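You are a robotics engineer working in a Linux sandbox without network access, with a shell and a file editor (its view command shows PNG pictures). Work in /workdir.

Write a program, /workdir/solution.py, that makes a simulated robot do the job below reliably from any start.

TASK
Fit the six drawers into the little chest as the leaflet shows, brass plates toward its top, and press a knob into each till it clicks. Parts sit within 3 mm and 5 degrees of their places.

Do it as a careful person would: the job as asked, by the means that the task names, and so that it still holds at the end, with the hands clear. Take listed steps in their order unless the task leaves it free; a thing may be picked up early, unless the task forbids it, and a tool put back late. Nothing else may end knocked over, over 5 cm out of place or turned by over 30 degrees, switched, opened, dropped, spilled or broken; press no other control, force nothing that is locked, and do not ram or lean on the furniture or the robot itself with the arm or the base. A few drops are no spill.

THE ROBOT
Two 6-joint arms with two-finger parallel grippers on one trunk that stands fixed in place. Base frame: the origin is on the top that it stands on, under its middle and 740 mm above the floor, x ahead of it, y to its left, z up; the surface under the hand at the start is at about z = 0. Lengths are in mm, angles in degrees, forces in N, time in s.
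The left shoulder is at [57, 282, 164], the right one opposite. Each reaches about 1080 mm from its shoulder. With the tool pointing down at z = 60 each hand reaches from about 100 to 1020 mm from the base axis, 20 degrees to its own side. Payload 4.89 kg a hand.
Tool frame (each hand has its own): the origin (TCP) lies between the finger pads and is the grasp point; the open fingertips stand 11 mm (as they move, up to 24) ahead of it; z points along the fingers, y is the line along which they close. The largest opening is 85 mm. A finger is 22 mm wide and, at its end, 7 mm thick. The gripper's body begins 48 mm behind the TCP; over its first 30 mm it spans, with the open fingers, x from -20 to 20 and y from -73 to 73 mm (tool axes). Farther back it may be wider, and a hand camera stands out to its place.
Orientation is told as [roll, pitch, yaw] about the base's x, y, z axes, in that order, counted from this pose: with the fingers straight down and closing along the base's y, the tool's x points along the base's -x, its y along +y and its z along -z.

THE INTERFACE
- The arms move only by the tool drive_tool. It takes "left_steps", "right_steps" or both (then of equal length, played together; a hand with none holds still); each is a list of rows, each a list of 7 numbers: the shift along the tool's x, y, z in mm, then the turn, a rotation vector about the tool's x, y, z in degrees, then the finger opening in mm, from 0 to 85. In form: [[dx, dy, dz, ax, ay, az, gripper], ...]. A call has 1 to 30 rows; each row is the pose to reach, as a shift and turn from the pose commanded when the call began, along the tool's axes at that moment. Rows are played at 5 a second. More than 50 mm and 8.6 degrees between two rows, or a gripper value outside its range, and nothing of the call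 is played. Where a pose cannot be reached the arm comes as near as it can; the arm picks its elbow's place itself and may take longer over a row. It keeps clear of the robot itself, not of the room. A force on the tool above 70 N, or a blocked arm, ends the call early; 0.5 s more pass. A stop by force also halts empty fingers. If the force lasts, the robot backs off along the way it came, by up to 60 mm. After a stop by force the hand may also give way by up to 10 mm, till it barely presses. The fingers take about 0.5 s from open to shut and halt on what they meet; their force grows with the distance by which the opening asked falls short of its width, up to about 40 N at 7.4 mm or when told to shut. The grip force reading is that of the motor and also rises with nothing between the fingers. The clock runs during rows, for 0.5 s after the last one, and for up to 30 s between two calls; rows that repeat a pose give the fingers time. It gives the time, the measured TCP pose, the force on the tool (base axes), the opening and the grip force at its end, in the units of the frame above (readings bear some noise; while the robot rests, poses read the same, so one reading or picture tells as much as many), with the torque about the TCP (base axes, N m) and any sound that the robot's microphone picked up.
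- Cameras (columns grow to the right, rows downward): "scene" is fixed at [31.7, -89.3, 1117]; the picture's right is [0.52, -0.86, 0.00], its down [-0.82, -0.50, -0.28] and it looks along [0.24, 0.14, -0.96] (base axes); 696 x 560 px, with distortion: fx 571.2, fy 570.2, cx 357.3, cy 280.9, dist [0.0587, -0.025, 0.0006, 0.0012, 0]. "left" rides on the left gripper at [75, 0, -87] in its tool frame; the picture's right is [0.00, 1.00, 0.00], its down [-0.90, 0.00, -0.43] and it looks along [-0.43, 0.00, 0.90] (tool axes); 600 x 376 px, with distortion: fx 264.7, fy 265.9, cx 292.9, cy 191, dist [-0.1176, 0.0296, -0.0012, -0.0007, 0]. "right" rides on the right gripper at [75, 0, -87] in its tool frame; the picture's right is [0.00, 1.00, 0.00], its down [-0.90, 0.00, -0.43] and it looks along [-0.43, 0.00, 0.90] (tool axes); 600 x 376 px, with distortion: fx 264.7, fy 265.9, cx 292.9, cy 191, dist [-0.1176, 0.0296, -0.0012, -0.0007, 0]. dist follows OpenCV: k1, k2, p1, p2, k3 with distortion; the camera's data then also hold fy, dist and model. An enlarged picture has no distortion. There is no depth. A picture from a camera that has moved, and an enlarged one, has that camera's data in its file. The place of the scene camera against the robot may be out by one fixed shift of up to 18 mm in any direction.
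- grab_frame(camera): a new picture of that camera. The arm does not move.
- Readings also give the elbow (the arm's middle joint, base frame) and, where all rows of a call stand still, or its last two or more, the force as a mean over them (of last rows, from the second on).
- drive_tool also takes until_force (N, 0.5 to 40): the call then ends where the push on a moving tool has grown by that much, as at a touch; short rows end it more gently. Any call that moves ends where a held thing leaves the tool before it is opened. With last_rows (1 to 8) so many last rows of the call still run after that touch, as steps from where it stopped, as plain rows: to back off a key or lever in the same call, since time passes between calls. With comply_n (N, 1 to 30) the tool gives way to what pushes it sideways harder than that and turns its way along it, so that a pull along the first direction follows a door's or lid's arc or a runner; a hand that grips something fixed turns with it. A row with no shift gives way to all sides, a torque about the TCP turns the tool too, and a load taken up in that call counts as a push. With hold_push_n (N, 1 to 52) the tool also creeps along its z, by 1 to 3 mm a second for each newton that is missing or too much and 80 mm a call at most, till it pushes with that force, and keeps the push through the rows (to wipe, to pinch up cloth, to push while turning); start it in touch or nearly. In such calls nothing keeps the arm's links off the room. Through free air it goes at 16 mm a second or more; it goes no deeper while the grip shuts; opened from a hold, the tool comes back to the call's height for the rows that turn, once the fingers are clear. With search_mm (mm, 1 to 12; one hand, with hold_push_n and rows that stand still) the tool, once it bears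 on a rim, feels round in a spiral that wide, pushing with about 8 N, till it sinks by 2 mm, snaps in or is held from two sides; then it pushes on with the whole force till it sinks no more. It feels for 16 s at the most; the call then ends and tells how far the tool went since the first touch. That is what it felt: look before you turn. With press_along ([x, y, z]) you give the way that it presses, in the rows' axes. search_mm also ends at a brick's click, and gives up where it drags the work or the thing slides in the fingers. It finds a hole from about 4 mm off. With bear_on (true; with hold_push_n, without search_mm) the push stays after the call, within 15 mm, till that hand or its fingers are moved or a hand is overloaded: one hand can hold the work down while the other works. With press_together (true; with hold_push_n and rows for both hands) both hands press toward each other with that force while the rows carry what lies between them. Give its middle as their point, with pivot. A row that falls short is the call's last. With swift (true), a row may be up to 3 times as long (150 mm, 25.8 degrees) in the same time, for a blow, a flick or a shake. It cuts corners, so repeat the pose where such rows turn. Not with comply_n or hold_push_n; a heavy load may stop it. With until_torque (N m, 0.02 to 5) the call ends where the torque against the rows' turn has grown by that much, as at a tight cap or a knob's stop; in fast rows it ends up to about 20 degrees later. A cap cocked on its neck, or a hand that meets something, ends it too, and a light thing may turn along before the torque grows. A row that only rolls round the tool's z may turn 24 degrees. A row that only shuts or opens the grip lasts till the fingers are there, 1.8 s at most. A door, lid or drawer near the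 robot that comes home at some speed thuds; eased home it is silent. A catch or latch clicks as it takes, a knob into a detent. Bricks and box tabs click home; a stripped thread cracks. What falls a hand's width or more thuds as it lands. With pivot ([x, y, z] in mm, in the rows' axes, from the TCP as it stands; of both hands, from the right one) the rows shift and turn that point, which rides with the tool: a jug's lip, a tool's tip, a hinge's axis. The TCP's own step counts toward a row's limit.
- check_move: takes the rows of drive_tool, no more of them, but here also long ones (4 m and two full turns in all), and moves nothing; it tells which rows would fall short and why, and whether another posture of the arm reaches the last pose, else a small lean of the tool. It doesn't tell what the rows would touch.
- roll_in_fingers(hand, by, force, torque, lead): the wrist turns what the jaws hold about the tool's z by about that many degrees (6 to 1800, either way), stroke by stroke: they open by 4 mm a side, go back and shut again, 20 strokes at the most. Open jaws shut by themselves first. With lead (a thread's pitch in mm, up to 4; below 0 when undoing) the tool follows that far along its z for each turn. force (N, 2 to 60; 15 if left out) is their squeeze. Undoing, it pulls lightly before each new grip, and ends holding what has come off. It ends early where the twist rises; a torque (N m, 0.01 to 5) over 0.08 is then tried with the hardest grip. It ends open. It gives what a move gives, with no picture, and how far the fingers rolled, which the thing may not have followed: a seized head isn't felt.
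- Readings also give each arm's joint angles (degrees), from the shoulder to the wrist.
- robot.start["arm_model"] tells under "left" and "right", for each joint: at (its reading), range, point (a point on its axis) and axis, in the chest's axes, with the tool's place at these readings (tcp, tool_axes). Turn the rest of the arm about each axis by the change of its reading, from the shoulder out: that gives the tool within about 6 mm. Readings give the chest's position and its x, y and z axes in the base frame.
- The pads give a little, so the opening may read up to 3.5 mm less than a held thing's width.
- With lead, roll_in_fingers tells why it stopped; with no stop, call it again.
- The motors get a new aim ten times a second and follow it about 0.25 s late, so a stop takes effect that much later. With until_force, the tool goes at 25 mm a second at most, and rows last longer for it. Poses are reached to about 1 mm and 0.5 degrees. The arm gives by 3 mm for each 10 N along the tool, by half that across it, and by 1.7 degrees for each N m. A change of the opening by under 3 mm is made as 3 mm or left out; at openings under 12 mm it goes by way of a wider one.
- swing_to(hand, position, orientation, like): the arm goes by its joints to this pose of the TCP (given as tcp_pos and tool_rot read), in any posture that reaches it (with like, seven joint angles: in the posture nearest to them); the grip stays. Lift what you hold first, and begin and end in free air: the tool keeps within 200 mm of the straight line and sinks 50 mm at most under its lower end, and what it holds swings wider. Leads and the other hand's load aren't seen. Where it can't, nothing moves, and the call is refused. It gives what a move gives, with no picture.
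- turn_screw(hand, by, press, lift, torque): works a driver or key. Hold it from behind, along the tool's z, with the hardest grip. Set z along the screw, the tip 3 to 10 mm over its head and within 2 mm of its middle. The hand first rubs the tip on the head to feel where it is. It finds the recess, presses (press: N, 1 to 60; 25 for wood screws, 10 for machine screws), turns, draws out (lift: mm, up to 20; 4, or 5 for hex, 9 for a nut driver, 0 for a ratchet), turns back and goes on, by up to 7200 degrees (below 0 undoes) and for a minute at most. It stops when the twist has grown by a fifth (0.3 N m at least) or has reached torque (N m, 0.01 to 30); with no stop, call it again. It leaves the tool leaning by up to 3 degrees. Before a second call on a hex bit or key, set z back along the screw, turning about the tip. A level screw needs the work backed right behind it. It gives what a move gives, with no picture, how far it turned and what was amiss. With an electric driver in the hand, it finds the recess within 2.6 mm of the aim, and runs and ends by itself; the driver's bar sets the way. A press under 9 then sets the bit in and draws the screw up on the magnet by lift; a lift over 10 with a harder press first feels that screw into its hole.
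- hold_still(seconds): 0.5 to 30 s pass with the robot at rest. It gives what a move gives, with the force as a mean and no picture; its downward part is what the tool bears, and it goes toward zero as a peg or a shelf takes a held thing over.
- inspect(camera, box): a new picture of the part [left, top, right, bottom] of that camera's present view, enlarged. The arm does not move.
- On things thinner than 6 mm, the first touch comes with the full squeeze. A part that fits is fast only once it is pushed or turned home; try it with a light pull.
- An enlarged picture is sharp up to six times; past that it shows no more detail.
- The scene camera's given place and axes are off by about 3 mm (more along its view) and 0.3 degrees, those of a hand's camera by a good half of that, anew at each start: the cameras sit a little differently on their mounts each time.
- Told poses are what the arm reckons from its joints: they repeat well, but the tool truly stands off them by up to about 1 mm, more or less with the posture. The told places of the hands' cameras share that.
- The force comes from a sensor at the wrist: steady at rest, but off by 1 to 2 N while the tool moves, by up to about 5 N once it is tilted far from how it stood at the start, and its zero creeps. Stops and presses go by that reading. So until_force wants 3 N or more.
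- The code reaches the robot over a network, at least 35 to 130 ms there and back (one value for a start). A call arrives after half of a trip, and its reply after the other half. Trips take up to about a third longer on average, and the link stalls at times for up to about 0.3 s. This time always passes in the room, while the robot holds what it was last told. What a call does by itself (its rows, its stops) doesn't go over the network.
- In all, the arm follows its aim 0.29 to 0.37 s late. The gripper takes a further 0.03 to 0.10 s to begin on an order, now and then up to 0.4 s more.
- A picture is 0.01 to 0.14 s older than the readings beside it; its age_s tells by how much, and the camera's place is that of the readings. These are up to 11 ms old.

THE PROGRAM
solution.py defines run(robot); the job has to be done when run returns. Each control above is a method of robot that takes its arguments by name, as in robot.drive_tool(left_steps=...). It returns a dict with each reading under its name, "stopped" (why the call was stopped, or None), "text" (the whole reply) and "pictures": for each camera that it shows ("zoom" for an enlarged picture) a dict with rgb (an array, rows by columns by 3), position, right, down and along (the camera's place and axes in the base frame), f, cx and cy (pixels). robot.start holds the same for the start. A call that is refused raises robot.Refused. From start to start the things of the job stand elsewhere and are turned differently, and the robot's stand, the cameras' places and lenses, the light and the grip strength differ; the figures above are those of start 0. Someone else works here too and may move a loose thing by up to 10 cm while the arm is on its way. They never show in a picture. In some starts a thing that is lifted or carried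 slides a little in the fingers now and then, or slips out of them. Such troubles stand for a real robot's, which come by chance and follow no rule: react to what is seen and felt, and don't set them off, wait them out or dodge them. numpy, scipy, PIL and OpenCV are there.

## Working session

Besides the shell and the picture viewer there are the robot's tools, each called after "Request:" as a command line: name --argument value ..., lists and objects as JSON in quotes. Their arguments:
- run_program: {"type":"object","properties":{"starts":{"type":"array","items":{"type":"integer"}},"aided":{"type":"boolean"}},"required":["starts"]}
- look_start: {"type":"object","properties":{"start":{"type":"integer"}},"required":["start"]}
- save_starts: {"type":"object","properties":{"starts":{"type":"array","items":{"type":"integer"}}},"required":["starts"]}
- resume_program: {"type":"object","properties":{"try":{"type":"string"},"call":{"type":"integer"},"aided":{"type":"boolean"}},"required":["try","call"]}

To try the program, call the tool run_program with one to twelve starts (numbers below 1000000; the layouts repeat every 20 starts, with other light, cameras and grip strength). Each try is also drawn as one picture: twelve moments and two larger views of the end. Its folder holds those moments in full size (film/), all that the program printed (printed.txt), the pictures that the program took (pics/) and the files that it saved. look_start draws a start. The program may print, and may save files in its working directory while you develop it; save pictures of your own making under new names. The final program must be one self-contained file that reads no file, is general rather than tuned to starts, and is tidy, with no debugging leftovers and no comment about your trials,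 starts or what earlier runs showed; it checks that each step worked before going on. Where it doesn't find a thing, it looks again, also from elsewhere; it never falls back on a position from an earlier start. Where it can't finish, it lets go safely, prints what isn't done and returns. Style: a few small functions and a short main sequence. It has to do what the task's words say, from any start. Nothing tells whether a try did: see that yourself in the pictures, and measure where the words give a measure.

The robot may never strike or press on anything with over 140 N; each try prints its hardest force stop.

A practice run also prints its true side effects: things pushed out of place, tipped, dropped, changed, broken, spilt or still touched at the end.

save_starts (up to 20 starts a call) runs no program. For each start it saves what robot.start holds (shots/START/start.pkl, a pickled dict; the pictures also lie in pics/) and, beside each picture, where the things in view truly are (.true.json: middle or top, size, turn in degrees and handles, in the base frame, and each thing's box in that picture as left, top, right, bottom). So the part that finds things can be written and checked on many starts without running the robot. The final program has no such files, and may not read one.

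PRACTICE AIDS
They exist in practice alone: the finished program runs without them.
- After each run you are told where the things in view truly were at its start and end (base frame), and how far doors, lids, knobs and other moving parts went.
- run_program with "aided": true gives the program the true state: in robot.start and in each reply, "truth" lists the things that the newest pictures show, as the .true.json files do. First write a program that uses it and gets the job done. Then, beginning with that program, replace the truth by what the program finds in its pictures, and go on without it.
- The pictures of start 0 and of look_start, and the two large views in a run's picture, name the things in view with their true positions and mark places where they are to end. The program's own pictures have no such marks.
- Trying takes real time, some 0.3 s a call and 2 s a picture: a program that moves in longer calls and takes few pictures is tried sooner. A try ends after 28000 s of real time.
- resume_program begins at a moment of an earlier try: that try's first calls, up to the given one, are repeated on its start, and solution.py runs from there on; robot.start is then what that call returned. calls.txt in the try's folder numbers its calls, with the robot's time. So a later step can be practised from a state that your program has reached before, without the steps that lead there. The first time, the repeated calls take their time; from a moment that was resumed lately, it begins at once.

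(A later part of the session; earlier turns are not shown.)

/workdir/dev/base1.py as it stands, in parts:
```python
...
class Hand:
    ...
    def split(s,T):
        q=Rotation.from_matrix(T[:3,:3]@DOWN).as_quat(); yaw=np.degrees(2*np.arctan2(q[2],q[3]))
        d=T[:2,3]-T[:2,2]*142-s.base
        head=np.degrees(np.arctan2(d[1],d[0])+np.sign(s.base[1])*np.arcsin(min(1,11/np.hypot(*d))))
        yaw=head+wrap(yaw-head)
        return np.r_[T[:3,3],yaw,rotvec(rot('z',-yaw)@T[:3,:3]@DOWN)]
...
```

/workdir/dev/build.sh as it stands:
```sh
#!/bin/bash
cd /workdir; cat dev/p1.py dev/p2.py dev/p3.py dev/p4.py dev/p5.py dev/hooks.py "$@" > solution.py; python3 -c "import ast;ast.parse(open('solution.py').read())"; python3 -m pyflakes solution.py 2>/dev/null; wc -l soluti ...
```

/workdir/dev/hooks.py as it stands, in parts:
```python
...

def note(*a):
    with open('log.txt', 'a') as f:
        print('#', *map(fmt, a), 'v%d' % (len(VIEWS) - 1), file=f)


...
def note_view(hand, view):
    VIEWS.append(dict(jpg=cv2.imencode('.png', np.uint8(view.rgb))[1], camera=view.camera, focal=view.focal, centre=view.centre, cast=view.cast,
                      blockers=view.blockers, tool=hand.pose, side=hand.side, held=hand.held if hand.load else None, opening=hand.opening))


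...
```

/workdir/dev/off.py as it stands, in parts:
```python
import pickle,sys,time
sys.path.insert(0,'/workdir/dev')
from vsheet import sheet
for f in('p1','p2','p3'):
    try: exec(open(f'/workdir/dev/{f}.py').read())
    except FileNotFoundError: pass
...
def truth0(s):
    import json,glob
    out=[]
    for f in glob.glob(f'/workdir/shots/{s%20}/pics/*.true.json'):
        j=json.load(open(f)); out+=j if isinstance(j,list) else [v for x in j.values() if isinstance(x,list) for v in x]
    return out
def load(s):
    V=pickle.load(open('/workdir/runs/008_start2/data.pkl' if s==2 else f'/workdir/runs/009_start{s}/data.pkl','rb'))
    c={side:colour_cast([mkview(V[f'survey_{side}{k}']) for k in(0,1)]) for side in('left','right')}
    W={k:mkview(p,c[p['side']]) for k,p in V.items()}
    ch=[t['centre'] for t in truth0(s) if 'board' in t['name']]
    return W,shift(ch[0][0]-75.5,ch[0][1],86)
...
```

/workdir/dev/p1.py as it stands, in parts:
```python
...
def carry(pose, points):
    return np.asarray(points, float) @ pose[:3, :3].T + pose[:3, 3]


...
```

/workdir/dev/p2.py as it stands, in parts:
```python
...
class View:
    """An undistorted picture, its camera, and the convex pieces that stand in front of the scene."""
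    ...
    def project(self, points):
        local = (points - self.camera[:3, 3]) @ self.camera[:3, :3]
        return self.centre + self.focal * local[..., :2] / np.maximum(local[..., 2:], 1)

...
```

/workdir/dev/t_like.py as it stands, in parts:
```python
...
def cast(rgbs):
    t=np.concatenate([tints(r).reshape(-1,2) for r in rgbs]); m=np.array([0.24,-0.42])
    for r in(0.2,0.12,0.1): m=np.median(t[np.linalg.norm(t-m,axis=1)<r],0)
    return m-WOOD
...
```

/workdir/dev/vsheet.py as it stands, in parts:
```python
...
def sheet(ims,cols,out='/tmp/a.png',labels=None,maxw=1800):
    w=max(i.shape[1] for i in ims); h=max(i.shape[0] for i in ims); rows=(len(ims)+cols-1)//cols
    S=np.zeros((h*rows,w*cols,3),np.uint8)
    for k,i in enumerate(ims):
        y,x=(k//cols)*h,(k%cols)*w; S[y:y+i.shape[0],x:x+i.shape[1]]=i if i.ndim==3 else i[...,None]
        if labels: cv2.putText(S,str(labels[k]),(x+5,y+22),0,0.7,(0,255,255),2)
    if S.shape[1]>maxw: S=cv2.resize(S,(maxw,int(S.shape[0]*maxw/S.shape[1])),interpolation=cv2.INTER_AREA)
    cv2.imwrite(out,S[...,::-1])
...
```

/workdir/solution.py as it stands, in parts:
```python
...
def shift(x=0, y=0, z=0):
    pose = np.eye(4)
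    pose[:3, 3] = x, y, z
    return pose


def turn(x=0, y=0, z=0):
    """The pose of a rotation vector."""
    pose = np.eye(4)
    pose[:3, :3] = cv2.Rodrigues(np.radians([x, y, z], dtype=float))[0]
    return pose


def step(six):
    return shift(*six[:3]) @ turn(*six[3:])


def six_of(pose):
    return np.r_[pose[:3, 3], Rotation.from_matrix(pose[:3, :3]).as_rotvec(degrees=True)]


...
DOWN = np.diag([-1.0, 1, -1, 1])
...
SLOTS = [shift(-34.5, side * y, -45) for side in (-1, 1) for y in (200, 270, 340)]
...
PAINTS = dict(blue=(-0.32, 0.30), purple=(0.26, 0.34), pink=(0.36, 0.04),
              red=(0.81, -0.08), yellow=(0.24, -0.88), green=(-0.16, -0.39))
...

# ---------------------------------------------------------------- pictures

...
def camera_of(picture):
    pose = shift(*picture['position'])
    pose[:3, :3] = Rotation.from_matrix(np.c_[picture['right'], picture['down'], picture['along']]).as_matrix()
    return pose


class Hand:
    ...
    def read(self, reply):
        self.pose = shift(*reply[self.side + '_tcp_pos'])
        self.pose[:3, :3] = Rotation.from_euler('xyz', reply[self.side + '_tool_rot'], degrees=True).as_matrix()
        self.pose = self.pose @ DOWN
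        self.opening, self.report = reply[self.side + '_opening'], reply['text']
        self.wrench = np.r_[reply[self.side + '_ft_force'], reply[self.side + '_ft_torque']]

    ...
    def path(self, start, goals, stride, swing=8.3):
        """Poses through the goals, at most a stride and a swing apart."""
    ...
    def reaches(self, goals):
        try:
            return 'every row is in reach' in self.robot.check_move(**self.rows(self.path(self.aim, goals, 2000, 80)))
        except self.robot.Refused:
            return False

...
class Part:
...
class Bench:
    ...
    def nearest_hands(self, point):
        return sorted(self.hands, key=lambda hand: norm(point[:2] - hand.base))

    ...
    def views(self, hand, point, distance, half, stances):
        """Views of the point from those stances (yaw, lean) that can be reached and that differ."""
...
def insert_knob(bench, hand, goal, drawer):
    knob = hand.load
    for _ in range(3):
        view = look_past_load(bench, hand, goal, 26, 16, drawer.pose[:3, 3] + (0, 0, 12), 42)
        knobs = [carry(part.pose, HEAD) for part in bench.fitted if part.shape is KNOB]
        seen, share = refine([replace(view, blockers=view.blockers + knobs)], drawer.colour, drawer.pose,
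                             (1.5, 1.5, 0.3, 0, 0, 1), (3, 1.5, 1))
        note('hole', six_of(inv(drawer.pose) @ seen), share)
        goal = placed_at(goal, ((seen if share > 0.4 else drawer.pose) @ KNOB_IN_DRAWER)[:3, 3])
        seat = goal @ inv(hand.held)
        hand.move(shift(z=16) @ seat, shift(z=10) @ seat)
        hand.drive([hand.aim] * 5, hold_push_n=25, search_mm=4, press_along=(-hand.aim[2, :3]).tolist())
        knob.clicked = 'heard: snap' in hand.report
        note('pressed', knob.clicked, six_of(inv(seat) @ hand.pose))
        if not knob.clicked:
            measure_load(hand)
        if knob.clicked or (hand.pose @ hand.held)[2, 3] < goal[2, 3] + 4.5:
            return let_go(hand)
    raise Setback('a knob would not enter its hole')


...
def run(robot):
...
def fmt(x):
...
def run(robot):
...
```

```bash
cd /workdir && cat > dev/fake.py <<'EOF'
# smoke test of the motion half with perception stubbed out
import pickle,sys,os,time,json,glob
os.makedirs('/tmp/fk',exist_ok=True); os.chdir('/tmp/fk')
if os.path.exists('log.txt'): os.remove('log.txt')
exec(open('/workdir/solution.py').read())
S=int(sys.argv[1])
start=pickle.load(open(f'/workdir/shots/{S}/start.pkl','rb'))
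def truth0(s):
    out={}
    for f in glob.glob(f'/workdir/shots/{s%20}/pics/*.true.json'):
        j=json.load(open(f))
        for t in (j if isinstance(j,list) else [v for x in j.values() if isinstance(x,list) for v in x]): out[t['name']+str(t['centre'])]=t
    return list(out.values())
T=truth0(S)
class Robot:
    class Refused(Exception): pass
    def __init__(s):
        s.start=start; s.t=0; s.calls=0; s.pics=0
        s.pose={h:shift(*start[h+'_tcp_pos'])@DOWN for h in('left','right')}; s.o={'left':85,'right':85}
    def reply(s,text=''):
        r=dict(text=text,stopped=None,clock=round(s.t,1))
        for h in s.pose:
            r[h+'_tcp_pos']=s.pose[h][:3,3]; r[h+'_tool_rot']=Rotation.from_matrix((s.pose[h]@DOWN)[:3,:3]).as_euler('xyz',degrees=True)
            r[h+'_opening']=s.o[h]; r[h+'_ft_force']=[0,0,0]; r[h+'_ft_torque']=[0,0,0]
        return r
    def drive_tool(s,left_steps=None,right_steps=None,**k):
        h,rows=('left',left_steps) if left_steps else ('right',right_steps)
        assert 1<=len(rows)<=30,len(rows)
        prev=np.eye(4)
        for r in rows:
            d=six_of(inv(prev)@step(r[:6])); prev=step(r[:6])
            assert norm(d[:3])<=50 and norm(d[3:])<=8.6,d
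        s.pose[h]=s.pose[h]@prev; s.o[h]=rows[-1][6] or s.width; s.t+=0.5+len(rows)*.2; s.calls+=1
        if 'search_mm' in k: s.pose[h]=shift(z=-10)@s.pose[h]
        return s.reply('heard: snap' if 'search_mm' in k else '')
    def check_move(s,**k):
        assert len(list(k.values())[0])<=30; s.calls+=1
        return {'every row is in reach':1}
    def inspect(s,camera,box):
        s.pics+=1
        assert 0<=box[0]<box[2]<=600 and 0<=box[1]<box[3]<=376,box
        C=s.pose[camera]@inv(shift(*start[camera+'_tcp_pos'])@DOWN)@camera_of(start['pictures'][camera])
        return {'pictures':{'zoom':dict(rgb=np.full((20,20,3),100,np.uint8),position=C[:3,3],right=C[:3,0],down=C[:3,1],along=C[:3,2],f=500,cx=10,cy=10)}}
robot=Robot()
B=[t['centre'] for t in T if 'board' in t['name']][0]; CH=shift(B[0]-75.5,B[1],86)
spot_chest=lambda v:CH
colour_cast=lambda v:np.zeros(2)
refine_chest=lambda v,g,*a:(g,np.eye(4),1)
refine=lambda v,c,g,*a:(g,1)
def read_panel(view,plane): return list(PAINTS),np.array([B[0]+175+17+31,B[1]-130,61])
def find_parts(bench,fv=None):
    if not fv: return
    for t in T:
        if 'drawer' in t['name'] and t['name'].split()[0] in PAINTS:
            P=shift(*t['centre'])@turn(z=t['yaw']+90)
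            if t['centre'][2]<40: P=P@turn(y=float(sys.argv[2]) if len(sys.argv)>2 else 90); 
            bench.loose.append(Part(t['name'].split()[0],P@shift(z=36)))
            list(islice(bench.views(bench.nearest_hands(P[:3,3])[0],P[:3,3],240,95,[(65, 0), (-65, 0), (0, 48), (0, 25)]),2))
    bench.loose+=[Part('knob',CH@s) for s in SLOTS[:6]]
    print([(p.colour,fmt(p.pose)) for p in bench.loose[:6]])
def examine(bench,colour,point): return [p.pose for p in bench.loose if norm(p.pose[:3,3]-point)<1e-6][0]
pu=pick_up
def pick_up(bench,hand,part,grip): robot.width=grip.width; pu(bench,hand,part,grip)
run(robot); print(robot.t,robot.calls,robot.pics)
EOF
dev/build.sh; python3 -c "
import json,glob
for f in glob.glob('/workdir/shots/0/pics/*.true.json')[:1]: print(str(json.load(open(f)))[:900])"; time python3 dev/fake.py 2; grep -h '^# plan' /tmp/fk/log.txt
```

```text
1275 solution.py
{'time_s': 0.0, 'things': [{'name': 'small red drawer', 'centre': [413.0, -174.0, 51.0], 'size': [57.0, 51.0, 72.0], 'yaw': 68.0, 'tilt': 0, 'foot_top_z': [15.0, 87.0], 'box': [481, 268, 527, 313]}, {'name': 'small yellow drawer', 'centre': [306.0, 323.0, 51.0], 'size': [57.0, 51.0, 72.0], 'yaw': 154.0, 'tilt': 0, 'foot_top_z': [15.0, 87.0], 'box': [236, 190, 276, 234]}, {'name': 'small green drawer', 'centre': [344.0, -323.0, 51.0], 'size': [57.0, 51.0, 72.0], 'yaw': -52.0, 'tilt': 0, 'foot_top_z': [15.0, 87.0], 'box': [536, 343, 584, 379]}, {'name': 'small blue drawer', 'centre': [370.0, 62.0, 51.0], 'size': [57.0, 51.0, 72.0], 'yaw': 177.0, 'tilt': 0, 'foot_top_z': [15.0, 87.0], 'box': [368, 226, 406, 272]}, {'name': 'small purple drawer', 'centre': [309.0, 577.0, 24.0], 'size': [57.0, 51.0, 72.0], 'yaw': 42.0, 'tilt': 87, 'foot_top_z': [-3.0, 51.0], 'box': [138, 141, 182, 180]}, {'na
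[('knob', '<[215.0 -125.0 41.0 0.00 0.00 0.00]>'), ('knob', '<[215.0 -195.0 41.0 0.00 0.00 0.00]>'), ('knob', '<[215.0 -265.0 41.0 0.00 0.00 0.00]>'), ('knob', '<[215.0 275.0 41.0 0.00 0.00 0.00]>'), ('knob', '<[215.0 345.0 41.0 0.00 0.00 0.00]>'), ('knob', '<[215.0 415.0 41.0 0.00 0.00 0.00]>')]
Not done: the blue drawer is not in its cell.
Not done: the purple drawer is not in its cell.
Not done: the pink drawer is not in its cell.
Not done: the red drawer is not in its cell.
Not done: the yellow drawer is not in its cell.
Not done: the green drawer is not in its cell.
cpu 1 views 11 SETBACK blue a part is missing v10; SETBACK blue a part is missing v10; SETBACK blue a part is missing v10; SETBACK blue a part is missing v10; SETBACK blue a part is missing v10; SETBACK blue a part is missing v10; SETBACK blue a part is missing v10; SETBACK blue a part is missing v10;
53.800000000000004 23 11
real	0m1.553s
user	0m1.365s
sys	0m0.139s
```

```bash
cd /workdir && sed -i "s/t\['name'\].split()\[0\]/t['name'].split()[1]/g" dev/fake.py; time python3 dev/fake.py 2; grep -h '^# plan' /tmp/fk/log.txt;  time python3 dev/fake.py 0; grep -h '^# plan' /tmp/fk/log.txt
```

```text
[('red', '<[283.0 -244.0 87.0 -0.00 -0.00 -137.0]>'), ('yellow', '<[417.0 438.0 87.0 0.00 0.00 88.0]>'), ('green', '<[374.0 -274.0 87.0 -0.00 -0.00 -152.0]>'), ('blue', '<[410.0 293.0 87.0 -0.00 -0.00 -174.0]>'), ('purple', '<[298.0 348.0 87.0 -0.00 -0.00 -127.0]>'), ('pink', '<[416.0 -128.0 87.0 0.00 0.00 -67.0]>')]
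cpu 12 views 71
334.9000000000001 202 71
# plan blue left 57 0 0 115.6 <[410.0 293.0 92.5] yaw 6 tilt 0> <[222.8 75.0 117.5] yaw -180 tilt 0> <[222.8 75.0 96.0 0.00 0.00 0.00]> v22
# plan purple left 51 0 0 96.1 <[298.0 348.0 93.6] yaw -37 tilt 0> <[222.8 134.5 118.6] yaw 90 tilt 0> <[222.8 134.5 96.0 0.00 0.00 0.00]> v27
# plan pink right 51 0 0 130.2 <[416.0 -128.0 93.6] yaw 23 tilt 0> <[222.8 15.5 118.6] yaw 90 tilt 0> <[222.8 15.5 96.0 0.00 0.00 0.00]> v32
# plan red right 57 0 0 125.8 <[283.0 -244.0 92.5] yaw 43 tilt 0> <[276.2 75.0 117.5] yaw -180 tilt 0> <[276.2 75.0 96.0 0.00 0.00 0.00]> v37
# plan yellow left 51 0 0 127.2 <[417.0 438.0 93.6] yaw -2 tilt 0> <[276.2 134.5 118.6] yaw -90 tilt 0> <[276.2 134.5 96.0 0.00 0.00 0.00]> v42
# plan green right 51 0 0 143.2 <[374.0 -274.0 93.6] yaw -62 tilt 0> <[276.2 15.5 118.6] yaw 90 tilt 0> <[276.2 15.5 96.0 0.00 0.00 0.00]> v47
# plan knob right 20 5 0 97.7 <[216.2 -264.3 57.3] yaw 30 tilt 5>v <[223.5 16.7 126.3] yaw 60 tilt 5>v <[222.8 15.5 110.0 0.00 0.00 30.0]> v52
# plan knob right 20 0 0 96.0 <[215.0 -195.0 57.4] yaw 30 tilt 0> <[276.2 15.5 126.4] yaw 60 tilt 0> <[276.2 15.5 110.0 0.00 0.00 30.0]> v55
# plan knob right 20 0 0 107.6 <[215.0 -125.0 57.4] yaw 30 tilt 0> <[222.8 75.0 126.4] yaw 60 tilt 0> <[222.8 75.0 110.0 0.00 0.00 30.0]> v58
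# plan knob left 20 5 0 95.6 <[216.2 274.3 57.3] yaw -30 tilt 5>v <[277.5 74.3 126.3] yaw -30 tilt 5>v <[276.2 75.0 110.0 0.00 0.00 0.00]> v61
# plan knob left 20 15 0 101.2 <[218.7 342.9 56.8] yaw -30 tilt 15>v <[226.4 132.4 125.8] yaw -30 tilt 15>v <[222.8 134.5 110.0 0.00 0.00 0.00]> v64
# plan knob left 20 20 0 114.3 <[220.6 415.0 56.4] yaw 0 tilt 20>v <[281.1 131.7 125.4] yaw -30 tilt 20>v <[276.2 134.5 110.0 0.00 0.00 -30.0]> v67
[('red', '<[413.0 -174.0 87.0 0.00 0.00 158.0]>'), ('yellow', '<[306.0 323.0 87.0 -0.00 -0.00 -116.0]>'), ('green', '<[344.0 -323.0 87.0 0.00 0.00 38.0]>'), ('blue', '<[370.0 62.0 87.0 -0.00 -0.00 -93.0]>'), ('purple', '<[284.9 603.8 24.0] tilt 90 to 132 xz -1.00>'), ('pink', '<[382.0 -11.0 87.0 -0.00 -0.00 -173.0]>')]
cpu 13 views 73
362.2 214 73
# plan blue left 57 0 0 134.0 <[370.0 62.0 92.5] yaw -93 tilt 0> <[222.8 75.0 117.5] yaw 0 tilt 0> <[222.8 75.0 96.0 0.00 0.00 0.00]> v22
# plan purple left 57 -30 0 173.0 <[282.2 606.8 29.2] yaw -228 tilt 60>v <[388.8 433.7 91.1] yaw 60 tilt 30>v <[391.4 438.3 87.0 0.00 0.00 60.0]> v27
# plan purple left 51 0 0 101.9 <[391.4 438.3 92.6] yaw -30 tilt 0> <[222.8 134.5 118.6] yaw -90 tilt 0> <[222.8 134.5 96.0 0.00 0.00 0.00]> v29
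# plan pink left 51 0 0 145.5 <[382.0 -11.0 93.6] yaw -263 tilt 0> <[222.8 15.5 118.6] yaw -90 tilt 0> <[222.8 15.5 96.0 0.00 0.00 0.00]> v34
# plan red right 57 0 0 144.4 <[413.0 -174.0 92.5] yaw -22 tilt 0> <[276.2 75.0 117.5] yaw -180 tilt 0> <[276.2 75.0 96.0 0.00 0.00 0.00]> v39
# plan yellow left 51 0 0 120.2 <[306.0 323.0 93.6] yaw -26 tilt 0> <[276.2 134.5 118.6] yaw 90 tilt 0> <[276.2 134.5 96.0 0.00 0.00 0.00]> v44
# plan green right 57 0 0 136.5 <[344.0 -323.0 92.5] yaw 38 tilt 0> <[276.2 15.5 117.5] yaw 0 tilt 0> <[276.2 15.5 96.0 0.00 0.00 0.00]> v49
# plan knob right 20 5 0 97.7 <[216.2 -264.3 57.3] yaw 30 tilt 5>v <[223.5 16.7 126.3] yaw 60 tilt 5>v <[222.8 15.5 110.0 0.00 0.00 30.0]> v54
# plan knob right 20 0 0 96.0 <[215.0 -195.0 57.4] yaw 30 tilt 0> <[276.2 15.5 126.4] yaw 60 tilt 0> <[276.2 15.5 110.0 0.00 0.00 30.0]> v57
# plan knob right 20 0 0 107.6 <[215.0 -125.0 57.4] yaw 30 tilt 0> <[222.8 75.0 126.4] yaw 60 tilt 0> <[222.8 75.0 110.0 0.00 0.00 30.0]> v60
# plan knob left 20 5 0 95.6 <[216.2 274.3 57.3] yaw -30 tilt 5>v <[277.5 74.3 126.3] yaw -30 tilt 5>v <[276.2 75.0 110.0 0.00 0.00 0.00]> v63
# plan knob left 20 15 0 101.2 <[218.7 342.9 56.8] yaw -30 tilt 15>v <[226.4 132.4 125.8] yaw -30 tilt 15>v <[222.8 134.5 110.0 0.00 0.00 0.00]> v66
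# plan knob left 20 20 0 114.3 <[220.6 415.0 56.4] yaw 0 tilt 20>v <[281.1 131.7 125.4] yaw -30 tilt 20>v <[276.2 134.5 110.0 0.00 0.00 -30.0]> v69
real	0m12.083s
user	0m12.188s
sys	0m0.092s

real	0m13.892s
user	0m13.906s
sys	0m0.176s
```

Request:
run_program --starts '[100,103,105,108]'

```text
start 100: the program ran to its end; ended at 522 s after 297 calls; force stops 0; side effects: none; picture: runs/010_start100/film.png
truly, at the start (base frame, mm): small red drawer middle [413.0, -174.0, 51.0], turned 68.0 degrees; small yellow drawer middle [306.0, 323.0, 51.0], turned 154.0 degrees; small green drawer middle [344.0, -323.0, 51.0], turned -52.0 degrees; small blue drawer middle [370.0, 62.0, 51.0], turned 177.0 degrees; small purple drawer middle [309.0, 577.0, 24.0], turned 42.0 degrees; small pink drawer middle [382.0, -11.0, 51.0], turned 97.0 degrees; small wooden knob middle [215.0, 275.0, 33.0], turned -90.0 degrees; small wooden knob middle [215.0, 345.0, 33.0], turned -90.0 degrees; small wooden knob middle [215.0, 415.0, 33.0], turned -90.0 degrees; small wooden knob middle [215.0, -125.0, 33.0], turned -90.0 degrees; small wooden knob middle [215.0, -195.0, 33.0], turned -90.0 degrees; small wooden knob middle [215.0, -265.0, 33.0], turned -90.0 degrees; chest leaflet middle [610.0, 75.0, 133.0], turned -90.0 degrees; little chest middle [246.0, 75.0, 54.0], turned -90.0 degrees; chest carrying board middle [325.0, 75.0, 14.0], turned -90.0 degrees
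truly, at the end (base frame, mm): small red drawer middle [276.0, 135.0, 60.0], turned -90.0 degrees; small yellow drawer middle [276.0, 75.0, 60.0], turned -90.0 degrees; small green drawer middle [276.0, 17.0, 60.0], turned -90.0 degrees; small blue drawer middle [223.0, 135.0, 60.0], turned -90.0 degrees; small purple drawer middle [223.0, 75.0, 60.0], turned -90.0 degrees; small pink drawer middle [223.0, 17.0, 60.0], turned -90.0 degrees; small wooden knob middle [223.0, 75.0, 102.0], turned -87.0 degrees; small wooden knob middle [276.0, 135.0, 102.0], turned -90.0 degrees; small wooden knob middle [223.0, 135.0, 102.0], turned -121.0 degrees; small wooden knob middle [276.0, 75.0, 102.0], turned -62.0 degrees; small wooden knob middle [276.0, 17.0, 102.0], turned -62.0 degrees; small wooden knob middle [223.0, 17.0, 102.0], turned -62.0 degrees
cpu 50 views 76

start 103: the program ran to its end; ended at 3015 s after 1742 calls; force stops 0; side effects: none; picture: runs/010_start103/film.png
truly, at the start (base frame, mm): small red drawer middle [392.0, -279.0, 51.0], turned 14.0 degrees; small yellow drawer middle [454.0, 536.0, 51.0], turned 61.0 degrees; small green drawer middle [477.0, -250.0, 51.0], turned 27.0 degrees; small blue drawer middle [472.0, 294.0, 51.0], turned 27.0 degrees; small purple drawer middle [343.0, 481.0, 51.0], turned 139.0 degrees; small pink drawer middle [462.0, 35.0, 51.0], turned 140.0 degrees; small wooden knob middle [265.0, 325.0, 33.0], turned -90.0 degrees; small wooden knob middle [265.0, 395.0, 33.0], turned -90.0 degrees; small wooden knob middle [265.0, -75.0, 33.0], turned -90.0 degrees; small wooden knob middle [265.0, -145.0, 33.0], turned -90.0 degrees; small wooden knob middle [265.0, -215.0, 33.0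], turned -90.0 degrees; chest leaflet middle [663.0, 120.0, 133.0], turned -91.0 degrees; little chest middle [296.0, 125.0, 54.0], turned -90.0 degrees
truly, at the end (base frame, mm): small red drawer middle [326.0, 184.0, 60.0], turned -89.0 degrees; small yellow drawer middle [326.0, 125.0, 60.0], turned -89.0 degrees; small green drawer middle [327.0, 66.0, 60.0], turned -89.0 degrees; small blue drawer middle [272.0, 183.0, 60.0], turned -89.0 degrees; small purple drawer middle [274.0, 124.0, 60.0], turned -89.0 degrees; small pink drawer middle [462.0, 35.0, 51.0], turned 140.0 degrees; small wooden knob middle [326.0, 184.0, 102.0], turned -120.0 degrees; small wooden knob middle [272.0, 183.0, 102.0], turned -119.0 degrees; small wooden knob middle [265.0, 465.0, 33.0], turned -90.0 degrees; small wooden knob middle [274.0, 124.0, 102.0], turned -61.0 degrees; small wooden knob middle [326.0, 125.0, 102.0], turned -62.0 degrees; small wooden knob middle [327.0, 66.0, 102.0], turned -62.0 degrees
Not done: the pink drawer is not in its cell.
cpu 459 views 510 PUSHED True False -1.6 v70; SETBACK pink a part is missing v71; SETBACK pink a part is missing v117; SETBACK pink a part is missing v163; SETBACK pink a part is missing v205; SETBACK pink a part is missing v250; SETBACK pink a part is missing v296; SETBACK pink a part is missing v342;

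start 105: the program ran to its end; ended at 1344 s after 739 calls; force stops 0; side effects: none; picture: runs/010_start105/film.png
truly, at the start (base frame, mm): small red drawer middle [386.0, -264.0, 51.0], turned 158.0 degrees; small yellow drawer middle [413.0, 276.0, 51.0], turned 86.0 degrees; small green drawer middle [420.0, -353.0, 51.0], turned 124.0 degrees; small blue drawer middle [383.0, 108.0, 51.0], turned 45.0 degrees; small purple drawer middle [349.0, 396.0, 51.0], turned -168.0 degrees; small pink drawer middle [396.0, -14.0, 51.0], turned 167.0 degrees; small wooden knob middle [215.0, 225.0, 33.0], turned -90.0 degrees; small wooden knob middle [215.0, 295.0, 33.0], turned -90.0 degrees; small wooden knob middle [215.0, 365.0, 33.0], turned -90.0 degrees; small wooden knob middle [215.0, -175.0, 33.0], turned -90.0 degrees; small wooden knob middle [215.0, -245.0, 33.0], turned -90.0 degrees; small wooden knob middle [215.0, -315.0, 33.0], turned -90.0 degrees; chest leaflet middle [610.0, 25.0, 133.0], turned -90.0 degrees
truly, at the end (base frame, mm): small red drawer middle [275.0, 85.0, 60.0], turned -89.0 degrees; small yellow drawer middle [276.0, 25.0, 60.0], turned -89.0 degrees; small green drawer middle [276.0, -33.0, 60.0], turned -90.0 degrees; small blue drawer middle [370.0, 23.0, 39.0], turned 103.0 degrees; small purple drawer middle [223.0, 25.0, 60.0], turned -89.0 degrees; small pink drawer middle [224.0, -33.0, 60.0], turned -89.0 degrees; small wooden knob middle [276.0, 25.0, 102.0], turned -86.0 degrees; small wooden knob middle [275.0, 85.0, 102.0], turned -86.0 degrees; small wooden knob middle [215.0, 365.0, 33.0], turned -90.0 degrees; small wooden knob middle [223.0, 25.0, 102.0], turned -61.0 degrees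; small wooden knob middle [224.0, -33.0, 102.0], turned -29.0 degrees; small wooden knob middle [276.0, -33.0, 102.0], turned -91.0 degrees
Not done: the blue drawer is not in its cell.
cpu 227 views 224 SETBACK blue a part slipped out of the fingers v31; SETBACK blue no grip was found v47; SETBACK blue no grip was found v63; SETBACK blue no grip was found v79; SETBACK blue no grip was found v95; SETBACK blue no grip was found v111; SETBACK blue no grip was found v127; SETBACK blue no grip was found v143;

start 108: the program ran to its end; ended at 992 s after 877 calls; force stops 0; side effects: none; picture: runs/010_start108/film.png
truly, at the start (base frame, mm): small red drawer middle [268.0, -281.0, 51.0], turned 84.0 degrees; small yellow drawer middle [420.0, 279.0, 51.0], turned 32.0 degrees; small green drawer middle [326.0, -401.0, 51.0], turned -46.0 degrees; small blue drawer middle [370.0, 176.0, 51.0], turned -175.0 degrees; small purple drawer middle [362.0, 420.0, 51.0], turned 172.0 degrees; small pink drawer middle [413.0, 71.0, 51.0], turned 161.0 degrees; small wooden knob middle [215.0, 225.0, 33.0], turned -90.0 degrees; small wooden knob middle [215.0, 295.0, 33.0], turned -90.0 degrees; small wooden knob middle [215.0, 365.0, 33.0], turned -90.0 degrees; small wooden knob middle [215.0, -175.0, 33.0], turned -90.0 degrees; small wooden knob middle [215.0, -245.0, 33.0], turned -90.0 degrees; small wooden knob middle [215.0, -315.0, 33.0], turned -90.0 degrees; chest leaflet middle [610.0, 25.0, 133.0], turned -90.0 degrees
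truly, at the end (base frame, mm): small red drawer middle [363.0, -246.0, 39.0], turned 90.0 degrees; small yellow drawer middle [276.0, 26.0, 60.0], turned -89.0 degrees; small green drawer middle [276.0, -33.0, 60.0], turned -89.0 degrees; small blue drawer middle [223.0, 84.0, 60.0], turned -89.0 degrees; small purple drawer middle [223.0, 25.0, 60.0], turned -89.0 degrees; small pink drawer middle [224.0, -34.0, 60.0], turned -89.0 degrees; small wooden knob middle [276.0, 26.0, 102.0], turned -86.0 degrees; small wooden knob middle [223.0, 84.0, 102.0], turned -87.0 degrees; small wooden knob middle [223.0, 25.0, 102.0], turned -63.0 degrees; small wooden knob middle [276.0, -33.0, 102.0], turned -64.0 degrees; small wooden knob middle [224.0, -34.0, 102.0], turned -62.0 degrees
Not done: the red drawer is not in its cell.
cpu 178 views 131 SETBACK blue a part slipped out of the fingers v28; SETBACK red stopped in row 4 (right hand): the held thing left the t; SETBACK red a part is not where it was v67;
```

```bash
cd /workdir && grep -h '^#' runs/010_start100/log.txt | cut -c1-200 | sed -n 1,75p
```

```text
# rough chest <[249.4 77.6 86.0 0.00 0.00 0.00]> v3
# calibrate right <[249.8 75.2 86.4 0.00 0.00 0.10]> <[0.75 -1.4 -1.9 -0.09 -0.06 -0.09]> 1.00 v6
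# calibrate left <[249.4 75.1 86.1 0.00 0.00 0.05]> <[0.32 -0.99 -3.6 -0.19 0.19 0.07]> 0.99 v9
# leaflet [purple blue pink yellow red green] <[547.8 -57.4 61.0] tilt 63 to 180 xz 0.89> v10
# examine blue [371.6 49.1 65.0] 2 <[369.5 62.3 87.9 0.33 -0.02 -92.7]> 0.91 v12
# examine purple [285.8 582.2 65.0] 2 <[284.7 603.6 25.7] tilt 87 to 132 xz -1.00> 0.91 v14
# examine purple [285.8 582.2 65.0] 3 <[284.8 603.7 25.8] tilt 87 to 132 xz -1.00> 0.91 v15
# examine pink [385.7 4.3 65.0] 2 <[381.4 -10.9 87.8 0.42 0.14 -173.1]> 0.91 v17
# examine red [418.9 -170.3 65.0] 2 <[413.0 -174.1 88.0 -0.35 0.38 158.6]> 0.93 v19
# examine yellow [304.9 321.9 65.0] 2 <[305.6 323.1 87.6 0.05 0.34 -116.5]> 0.88 v21
# examine green [343.8 -325.8 65.0] 2 <[343.9 -322.9 87.7 -0.00 -0.36 38.3]> 0.93 v23
# found [[blue <[369.5 62.3 87.9 -0.00 -0.00 -92.7]>] [purple <[284.8 603.7 25.8] tilt 87 to 132 xz -1.00>] [pink <[381.4 -10.9 87.8 -0.00 -0.00 -173.1]>] [red <[413.0 -174.1 88.0 0.00 0.00 158.6]>] [
# plan purple left 57 -25 0 167.2 <[281.9 606.8 30.4] yaw -228 tilt 62>v <[388.6 435.0 91.7] yaw 30 tilt 25>v <[392.4 437.2 87.2 0.00 0.00 30.0]> v23
# hover purple [-0.89 0.46 0.79 -0.10 0.02 0.24] 0.93 v24
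# load purple [-0.04 0.38 -0.05 0.21 -0.13 0.07] 0.69 -25 -6 v25
# examine purple [393.2 437.3 88.5] 2 <[393.8 438.0 87.3 -0.16 -0.19 30.0]> 0.89 v27
# plan purple left 57 0 0 104.6 <[393.8 438.0 92.7] yaw 30 tilt 0> <[222.9 75.1 117.7] yaw 0 tilt 0> <[222.9 75.1 96.2 0.00 0.00 0.07]> v27
# hover purple [-0.36 0.04 1.3 -0.02 -0.04 -0.13] 0.98 v28
# load purple [-0.55 0.44 -0.39 -0.04 0.14 0.01] 0.97 0 0 v30
# cell [-0.76 0.22 0.11 0.00 0.00 -0.06] 0.98 v30
# load purple [0.04 -0.01 0.17 -0.12 0.01 0.07] 0.97 0 0 v31
# aimed [-0.40 0.60 64.8 -0.16 -0.05 -0.25] [-0.34 0.40 -7.2] v31
# seen purple [-0.88 0.33 1.4 0.01 0.07 -0.12] 0.98 v32
# plan blue left 57 0 0 150.7 <[369.5 62.3 93.4] yaw -93 tilt 0> <[222.8 134.6 117.7] yaw 0 tilt 0> <[222.8 134.6 96.2 0.00 0.00 0.07]> v32
# hover blue [-0.34 -0.29 0.72 0.02 0.05 -0.10] 0.96 v33
# load blue [0.36 0.13 -0.67 -0.23 0.16 -0.00] 0.93 0 0 v35
# cell [-0.69 -0.56 0.11 0.00 0.00 -0.06] 0.98 v35
# load blue [0.06 0.14 0.52 -0.17 0.05 0.00] 0.94 0 0 v36
# aimed [-0.08 0.36 65.1 0.00 0.11 -0.11] [-0.21 0.37 -6.9] v36
# seen blue [-0.91 -0.57 1.7 0.00 0.14 -0.17] 0.97 v37
# plan pink left 51 0 0 145.4 <[381.4 -10.9 94.4] yaw -263 tilt 0> <[223.0 15.6 118.9] yaw -90 tilt 0> <[223.0 15.6 96.2 0.00 0.00 0.07]> v37
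# hover pink [0.03 0.53 0.55 0.01 -0.02 -0.04] 0.98 v38
# load pink [-0.11 0.10 -0.15 -0.15 -0.13 -0.05] 0.75 0 0 v40
# cell [0.08 1.5 0.10 0.00 0.00 -0.02] 0.98 v40
# load pink [0.03 0.16 -0.29 0.11 -0.11 0.01] 0.95 0 0 v41
# aimed [0.07 -0.32 65.6 0.06 -0.05 0.30] [0.13 -0.25 -6.4] v41
# seen pink [-0.01 0.23 -0.11 0.09 0.04 -0.11] 0.96 v42
# plan yellow left 57 0 0 106.8 <[305.6 323.1 93.1] yaw -116 tilt 0> <[276.4 75.2 117.7] yaw 0 tilt 0> <[276.4 75.2 96.2 0.00 0.00 0.07]> v42
# hover yellow [-0.06 -0.08 0.47 -0.03 0.03 0.19] 0.95 v43
# load yellow [-2.1 0.12 2.9 0.10 3.4 0.04] 0.75 0 6 v45
# cell [-1.2 0.12 0.14 0.00 0.00 -0.00] 0.98 v45
# load yellow [1.9 0.24 -2.6 -0.14 -3.4 -0.09] 0.97 0 0 v46
# aimed [0.10 0.36 65.1 -0.04 -0.21 -0.02] [0.36 0.31 -6.9] v46
# seen yellow [-0.30 0.12 -0.11 0.00 0.28 0.04] 0.97 v47
# plan red right 51 0 0 171.0 <[413.0 -174.1 94.6] yaw -111 tilt 0> <[276.3 134.7 118.9] yaw -270 tilt 0> <[276.3 134.7 96.2 0.00 0.00 0.07]> v47
# hover red [0.16 -0.40 0.37 -0.11 -0.04 -0.02] 0.98 v48
# load red [-0.26 -0.77 0.30 -0.56 -0.18 0.27] 0.77 0 0 v50
# cell [-0.10 -1.2 0.22 0.00 0.00 0.08] 0.98 v50
# load red [0.12 -0.09 -0.12 0.17 0.00 -0.10] 0.97 0 0 v51
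# aimed [0.21 -0.38 65.0 0.11 0.22 0.13] [-0.06 -0.25 -7.0] v51
# seen red [0.16 -0.87 1.1 -0.17 0.02 0.07] 0.94 v52
# plan green right 57 0 0 136.6 <[343.9 -322.9 93.1] yaw 38 tilt 0> <[276.5 15.7 117.7] yaw 0 tilt 0> <[276.5 15.7 96.2 0.00 0.00 0.07]> v52
# hover green [-0.43 -0.17 0.58 0.12 -0.01 0.35] 0.96 v53
# load green [0.81 -0.31 -0.36 0.14 -0.19 0.24] 0.74 -25 -6 v55
# cell [-0.88 0.70 0.17 0.00 0.00 0.10] 0.98 v55
# load green [-0.10 -0.15 0.35 0.15 0.24 0.00] 0.94 0 0 v56
# aimed [0.41 -0.05 64.7 0.19 0.25 -0.03] [0.09 0.18 -7.3] v56
# seen green [-0.30 0.75 1.0 0.02 0.20 -0.00] 0.98 v57
# plan knob right 20 5 0 97.8 <[216.8 -264.2 57.6] yaw 30 tilt 5>v <[223.7 17.1 126.6] yaw 60 tilt 5>v <[222.9 15.8 110.2 0.00 0.00 30.0]> v57
# hover knob [-0.68 -0.21 0.37 0.00 0.01 0.06] 0.92 v58
# load knob [-0.40 0.07 1.8 1.8 -3.0 0.00] 0.86 0 0 v59
# hole [0.33 0.11 0.62 0.00 0.00 0.00] 0.97 v59
# pressed True [0.90 -1.7 -0.37 -0.76 -1.1 -0.34] v59
# seen knob [1.4 -0.88 0.48 0.07 0.17 0.00] 0.77 v60
# plan knob right 20 0 0 96.2 <[215.5 -194.9 57.6] yaw 30 tilt 0> <[276.2 16.4 126.6] yaw 60 tilt 0> <[276.2 16.4 110.2 0.00 0.00 30.1]> v60
# hover knob [-0.67 -0.28 0.30 0.03 -0.04 0.10] 0.95 v61
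# load knob [-0.47 -0.17 1.4 1.7 -2.9 0.00] 0.75 0 0 v62
# hole [0.73 -0.59 0.58 0.00 0.00 0.50] 0.97 v62
# pressed True [-1.5 1.2 0.22 0.70 1.2 -0.24] v62
# seen knob [0.30 0.54 1.2 0.05 -0.02 -0.00] 0.76 v63
# plan knob right 20 0 0 110.3 <[215.4 -124.9 57.6] yaw 30 tilt 0> <[276.1 75.3 126.6] yaw 60 tilt 0> <[276.1 75.3 110.2 0.00 0.00 30.1]> v63
# hover knob [-0.60 0.05 0.29 0.04 -0.04 0.08] 0.93 v64
# load knob [-0.01 -0.03 1.5 1.5 -2.5 0.00] 0.63 0 0 v65
# hole [-0.19 -0.09 0.55 0.00 0.00 0.41] 0.86 v65
# pressed True [-0.16 -2.7 0.09 -1.8 0.28 -0.58] v65
```

```bash
cd /workdir && for s in 103; do grep -h '^#' runs/010_start$s/log.txt | cut -c1-170 | sed -n 1,60p; done; cat dev/vsheet.py
```

```text
# rough chest <[298.8 124.3 86.0 0.00 0.00 0.00]> v3
# calibrate right <[300.9 125.3 86.8 0.00 0.00 0.03]> <[0.36 0.23 -0.78 -0.12 0.21 0.07]> 0.99 v6
# calibrate left <[301.1 124.9 85.8 0.00 0.00 0.29]> <[-1.6 -0.90 -5.4 0.11 -0.12 -0.30]> 0.97 v9
# leaflet [purple blue pink yellow red green] <[601.3 -12.4 61.0] tilt 63 to 180 xz 0.89> v10
# examine blue [481.1 294.4 65.0] 2 <[472.5 294.3 87.7 -0.78 0.15 116.9]> 0.91 v12
# examine purple [347.0 490.3 65.0] 2 <[343.2 481.0 87.3 0.62 -0.34 -130.7]> 0.90 v14
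# examine pink [467.0 47.2 65.0] 2 None 0 v16
# examine pink [467.0 47.2 65.0] 3 None 0 v17
# examine pink [447.8 46.0 65.0] 2 <[449.2 33.8 98.9] yaw 47 tilt 16>v 0.31 v19
# examine pink [447.8 46.0 65.0] 3 <[465.6 36.0 85.8] yaw 56 tilt 16>v 0.27 v20
# examine pink [447.8 46.0 65.0] 4 None 0 v21
# examine red [394.7 -283.1 65.0] 2 <[393.0 -278.8 88.1 -0.44 0.01 104.1]> 0.92 v23
# examine yellow [462.0 545.4 65.0] 2 <[454.0 536.1 87.6 -0.84 0.08 151.2]> 0.85 v25
# examine green [484.3 -252.3 65.0] 2 <[478.2 -249.7 88.0 -0.22 0.57 116.7]> 0.91 v27
# found [[blue <[472.5 294.3 87.7 0.00 0.00 116.9]>] [purple <[343.2 481.0 87.3 -0.00 -0.00 -130.7]>] [red <[393.0 -278.8 88.1 0.00 0.00 104.1]>] [yellow <[454.0 536.1 87
# found [[blue <[472.5 294.3 87.7 0.00 0.00 116.9]>] [purple <[343.2 481.0 87.3 -0.00 -0.00 -130.7]>] [red <[393.0 -278.8 88.1 0.00 0.00 104.1]>] [yellow <[454.0 536.1 87
# found [[blue <[472.5 294.3 87.7 0.00 0.00 116.9]>] [purple <[343.2 481.0 87.3 -0.00 -0.00 -130.7]>] [red <[393.0 -278.8 88.1 0.00 0.00 104.1]>] [yellow <[454.0 536.1 87
# found [[blue <[472.5 294.3 87.7 0.00 0.00 116.9]>] [purple <[343.2 481.0 87.3 -0.00 -0.00 -130.7]>] [red <[393.0 -278.8 88.1 0.00 0.00 104.1]>] [yellow <[454.0 536.1 87
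# found [[blue <[472.5 294.3 87.7 0.00 0.00 116.9]>] [purple <[343.2 481.0 87.3 -0.00 -0.00 -130.7]>] [red <[393.0 -278.8 88.1 0.00 0.00 104.1]>] [yellow <[454.0 536.1 87
# found [[blue <[472.5 294.3 87.7 0.00 0.00 116.9]>] [purple <[343.2 481.0 87.3 -0.00 -0.00 -130.7]>] [red <[393.0 -278.8 88.1 0.00 0.00 104.1]>] [yellow <[454.0 536.1 87
# found [[blue <[472.5 294.3 87.7 0.00 0.00 116.9]>] [purple <[343.2 481.0 87.3 -0.00 -0.00 -130.7]>] [red <[393.0 -278.8 88.1 0.00 0.00 104.1]>] [yellow <[454.0 536.1 87
# found [[blue <[472.5 294.3 87.7 0.00 0.00 116.9]>] [purple <[343.2 481.0 87.3 -0.00 -0.00 -130.7]>] [red <[393.0 -278.8 88.1 0.00 0.00 104.1]>] [yellow <[454.0 536.1 87
# found [[blue <[472.5 294.3 87.7 0.00 0.00 116.9]>] [purple <[343.2 481.0 87.3 -0.00 -0.00 -130.7]>] [red <[393.0 -278.8 88.1 0.00 0.00 104.1]>] [yellow <[454.0 536.1 87
# found [[blue <[472.5 294.3 87.7 0.00 0.00 116.9]>] [purple <[343.2 481.0 87.3 -0.00 -0.00 -130.7]>] [red <[393.0 -278.8 88.1 0.00 0.00 104.1]>] [yellow <[454.0 536.1 87
# found [[blue <[472.5 294.3 87.7 0.00 0.00 116.9]>] [purple <[343.2 481.0 87.3 -0.00 -0.00 -130.7]>] [red <[393.0 -278.8 88.1 0.00 0.00 104.1]>] [yellow <[454.0 536.1 87
# found [[blue <[472.5 294.3 87.7 0.00 0.00 116.9]>] [purple <[343.2 481.0 87.3 -0.00 -0.00 -130.7]>] [red <[393.0 -278.8 88.1 0.00 0.00 104.1]>] [yellow <[454.0 536.1 87
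# found [[blue <[472.5 294.3 87.7 0.00 0.00 116.9]>] [purple <[343.2 481.0 87.3 -0.00 -0.00 -130.7]>] [red <[393.0 -278.8 88.1 0.00 0.00 104.1]>] [yellow <[454.0 536.1 87
# found [[blue <[472.5 294.3 87.7 0.00 0.00 116.9]>] [purple <[343.2 481.0 87.3 -0.00 -0.00 -130.7]>] [red <[393.0 -278.8 88.1 0.00 0.00 104.1]>] [yellow <[454.0 536.1 87
# examine pink [584.2 -43.6 65.0] 2 <[598.7 -37.6 43.1] tilt 87 to 2 xz 0.99> 0.25 v46
# examine pink [584.2 -43.6 65.0] 3 <[598.9 -38.9 42.1] tilt 88 to 1 xz 1.00> 0.27 v47
# examine pink [584.2 -43.6 65.0] 4 <[597.7 -39.3 44.8] tilt 87 to 1 xz 1.00> 0.26 v48
# examine pink [596.3 99.2 65.0] 2 <[591.6 106.2 65.5] yaw -240 tilt 72>v 0.16 v50
# examine pink [596.3 99.2 65.0] 3 <[600.9 109.9 54.2] yaw -252 tilt 72>v 0.14 v51
# examine pink [596.3 99.2 65.0] 4 <[595.4 105.0 54.5] yaw -68 tilt 72>v 0.15 v52
# found [[blue <[472.5 294.3 87.7 0.00 0.00 116.9]>] [purple <[343.2 481.0 87.3 -0.00 -0.00 -130.7]>] [red <[393.0 -278.8 88.1 0.00 0.00 104.1]>] [yellow <[454.0 536.1 87
# found [[blue <[472.5 294.3 87.7 0.00 0.00 116.9]>] [purple <[343.2 481.0 87.3 -0.00 -0.00 -130.7]>] [red <[393.0 -278.8 88.1 0.00 0.00 104.1]>] [yellow <[454.0 536.1 87
# examine pink [586.7 240.8 65.0] 2 <[594.0 254.8 47.9] yaw -190 tilt 69>v 0.16 v56
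# examine pink [586.7 240.8 65.0] 3 <[595.3 255.1 45.2] yaw -193 tilt 70>v 0.19 v57
# found [[blue <[472.5 294.3 87.7 0.00 0.00 116.9]>] [purple <[343.2 481.0 87.3 -0.00 -0.00 -130.7]>] [red <[393.0 -278.8 88.1 0.00 0.00 104.1]>] [yellow <[454.0 536.1 87
# found [[blue <[472.5 294.3 87.7 0.00 0.00 116.9]>] [purple <[343.2 481.0 87.3 -0.00 -0.00 -130.7]>] [red <[393.0 -278.8 88.1 0.00 0.00 104.1]>] [yellow <[454.0 536.1 87
# found [[blue <[472.5 294.3 87.7 0.00 0.00 116.9]>] [purple <[343.2 481.0 87.3 -0.00 -0.00 -130.7]>] [red <[393.0 -278.8 88.1 0.00 0.00 104.1]>] [yellow <[454.0 536.1 87
# found [[blue <[472.5 294.3 87.7 0.00 0.00 116.9]>] [purple <[343.2 481.0 87.3 -0.00 -0.00 -130.7]>] [red <[393.0 -278.8 88.1 0.00 0.00 104.1]>] [yellow <[454.0 536.1 87
# plan purple left 51 0 0 104.3 <[343.2 481.0 93.9] yaw -221 tilt 0> <[274.2 125.0 118.9] yaw -90 tilt 0> <[274.2 125.0 96.3 0.00 0.00 0.16]> v60
# hover purple [0.15 0.55 1.4 0.03 0.00 0.02] 0.98 v61
# load purple [0.54 -1.1 0.64 0.30 -0.03 0.02] 0.98 0 0 v63
# cell [0.33 0.75 0.22 0.00 0.00 0.13] 0.98 v63
# load purple [0.47 -0.20 -0.06 -0.01 0.15 -0.04] 0.96 0 0 v64
# aimed [0.16 0.91 65.1 0.09 0.02 -0.12] [0.13 1.0 -6.9] v64
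# seen purple [0.25 0.91 1.7 0.02 0.05 0.32] 0.98 v65
# plan blue left 51 0 0 111.9 <[472.5 294.3 94.4] yaw 27 tilt 0> <[274.1 184.5 118.9] yaw -90 tilt 0> <[274.1 184.5 96.3 0.00 0.00 0.16]> v65
# hover blue [-0.05 0.54 1.1 -0.00 0.06 0.01] 0.98 v66
# load blue [0.67 -0.71 -6.3 0.46 0.25 0.16] 0.95 0 0 v68
# cell [0.17 0.33 0.19 0.00 0.00 0.02] 0.98 v68
# load blue [0.32 -0.00 0.57 -0.01 -0.26 -0.02] 0.97 0 0 v69
# aimed [-0.23 0.25 64.9 -0.05 -0.12 -0.34] [-0.09 0.18 -7.1] v69
# seen blue [0.04 0.83 1.9 -0.09 0.03 0.31] 0.96 v70
# PUSHED True False -1.6 v70
# seen blue [-0.93 0.21 1.6 -0.05 0.03 0.30] 0.98 v71
# SETBACK pink a part is missing v71
# examine pink [468.9 50.8 65.0] 2 None 0 v77
import sys,pickle,cv2,numpy as np
def sheet(ims,cols,out='/tmp/a.png',labels=None,maxw=1800):
    w=max(i.shape[1] for i in ims); h=max(i.shape[0] for i in ims); rows=(len(ims)+cols-1)//cols
    S=np.zeros((h*rows,w*cols,3),np.uint8)
    for k,i in enumerate(ims):
        y,x=(k//cols)*h,(k%cols)*w; S[y:y+i.shape[0],x:x+i.shape[1]]=i if i.ndim==3 else i[...,None]
        if labels: cv2.putText(S,str(labels[k]),(x+5,y+22),0,0.7,(0,255,255),2)
    if S.shape[1]>maxw: S=cv2.resize(S,(maxw,int(S.shape[0]*maxw/S.shape[1])),interpolation=cv2.INTER_AREA)
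    cv2.imwrite(out,S[...,::-1])
if __name__=='__main__':
    V=pickle.load(open(sys.argv[1],'rb')); ks=sys.argv[3:] or list(V)
    sheet([V[k]['rgb'] for k in ks],int(sys.argv[2]),labels=ks)
```

```bash
cd /workdir && cat > dev/lv.py <<'EOF'
import pickle,sys,time,os
sys.path.insert(0,'/workdir/dev')
from vsheet import sheet
for f in('p1','p2','p3','p4','p5'): exec(open(f'/workdir/dev/{f}.py').read())
src=open('/workdir/dev/hooks.py').read(); exec(src[src.index('def fmt'):src.index('def note(')])
def note(*a): print('#',*map(fmt,a))
np.set_printoptions(precision=2,suppress=True,linewidth=200)
class VL:
    def __init__(s,run):
        import glob
        s.raw=pickle.load(open(glob.glob(f'/workdir/runs/{run}*/views.pkl')[0] if '_' in run else sorted(glob.glob(f'/workdir/runs/*_start{run}/views.pkl'))[-1],'rb'))
        s.cast={p['side']:p['cast'] for p in s.raw}
    def __len__(s): return len(s.raw)
    def __getitem__(s,k):
        if isinstance(k,slice): return [s[i] for i in range(*k.indices(len(s)))]
        p=s.raw[k]; v=View(np.float32(cv2.imdecode(p['jpg'],1)),p['camera'],p['focal'],p['centre'],s.cast[p['side']] if k<4 else p['cast'],p['blockers']); v.p=p; return v
def draw(v,items=(),gamma=0.8):
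    im=(255*(v.rgb/255)**gamma).astype(np.uint8).copy()
    for pose,pieces,col in items:
        for pc in pieces:
            h=cv2.convexHull(np.rint(v.project(carry(pose,pc))*16).astype(np.int32)); cv2.polylines(im,[h],True,col,1,cv2.LINE_AA,4)
    return im
if __name__=='__main__' and len(sys.argv)>2:
    V=VL(sys.argv[1]); ks=[int(k) for k in sys.argv[3:]]
    sheet([draw(V[k],gamma=1) for k in ks],int(sys.argv[2]),labels=ks,maxw=1500)
EOF
python3 dev/lv.py 103 3 0 3 15 16 17 18 19 20 21
```

```text
(no output)
```

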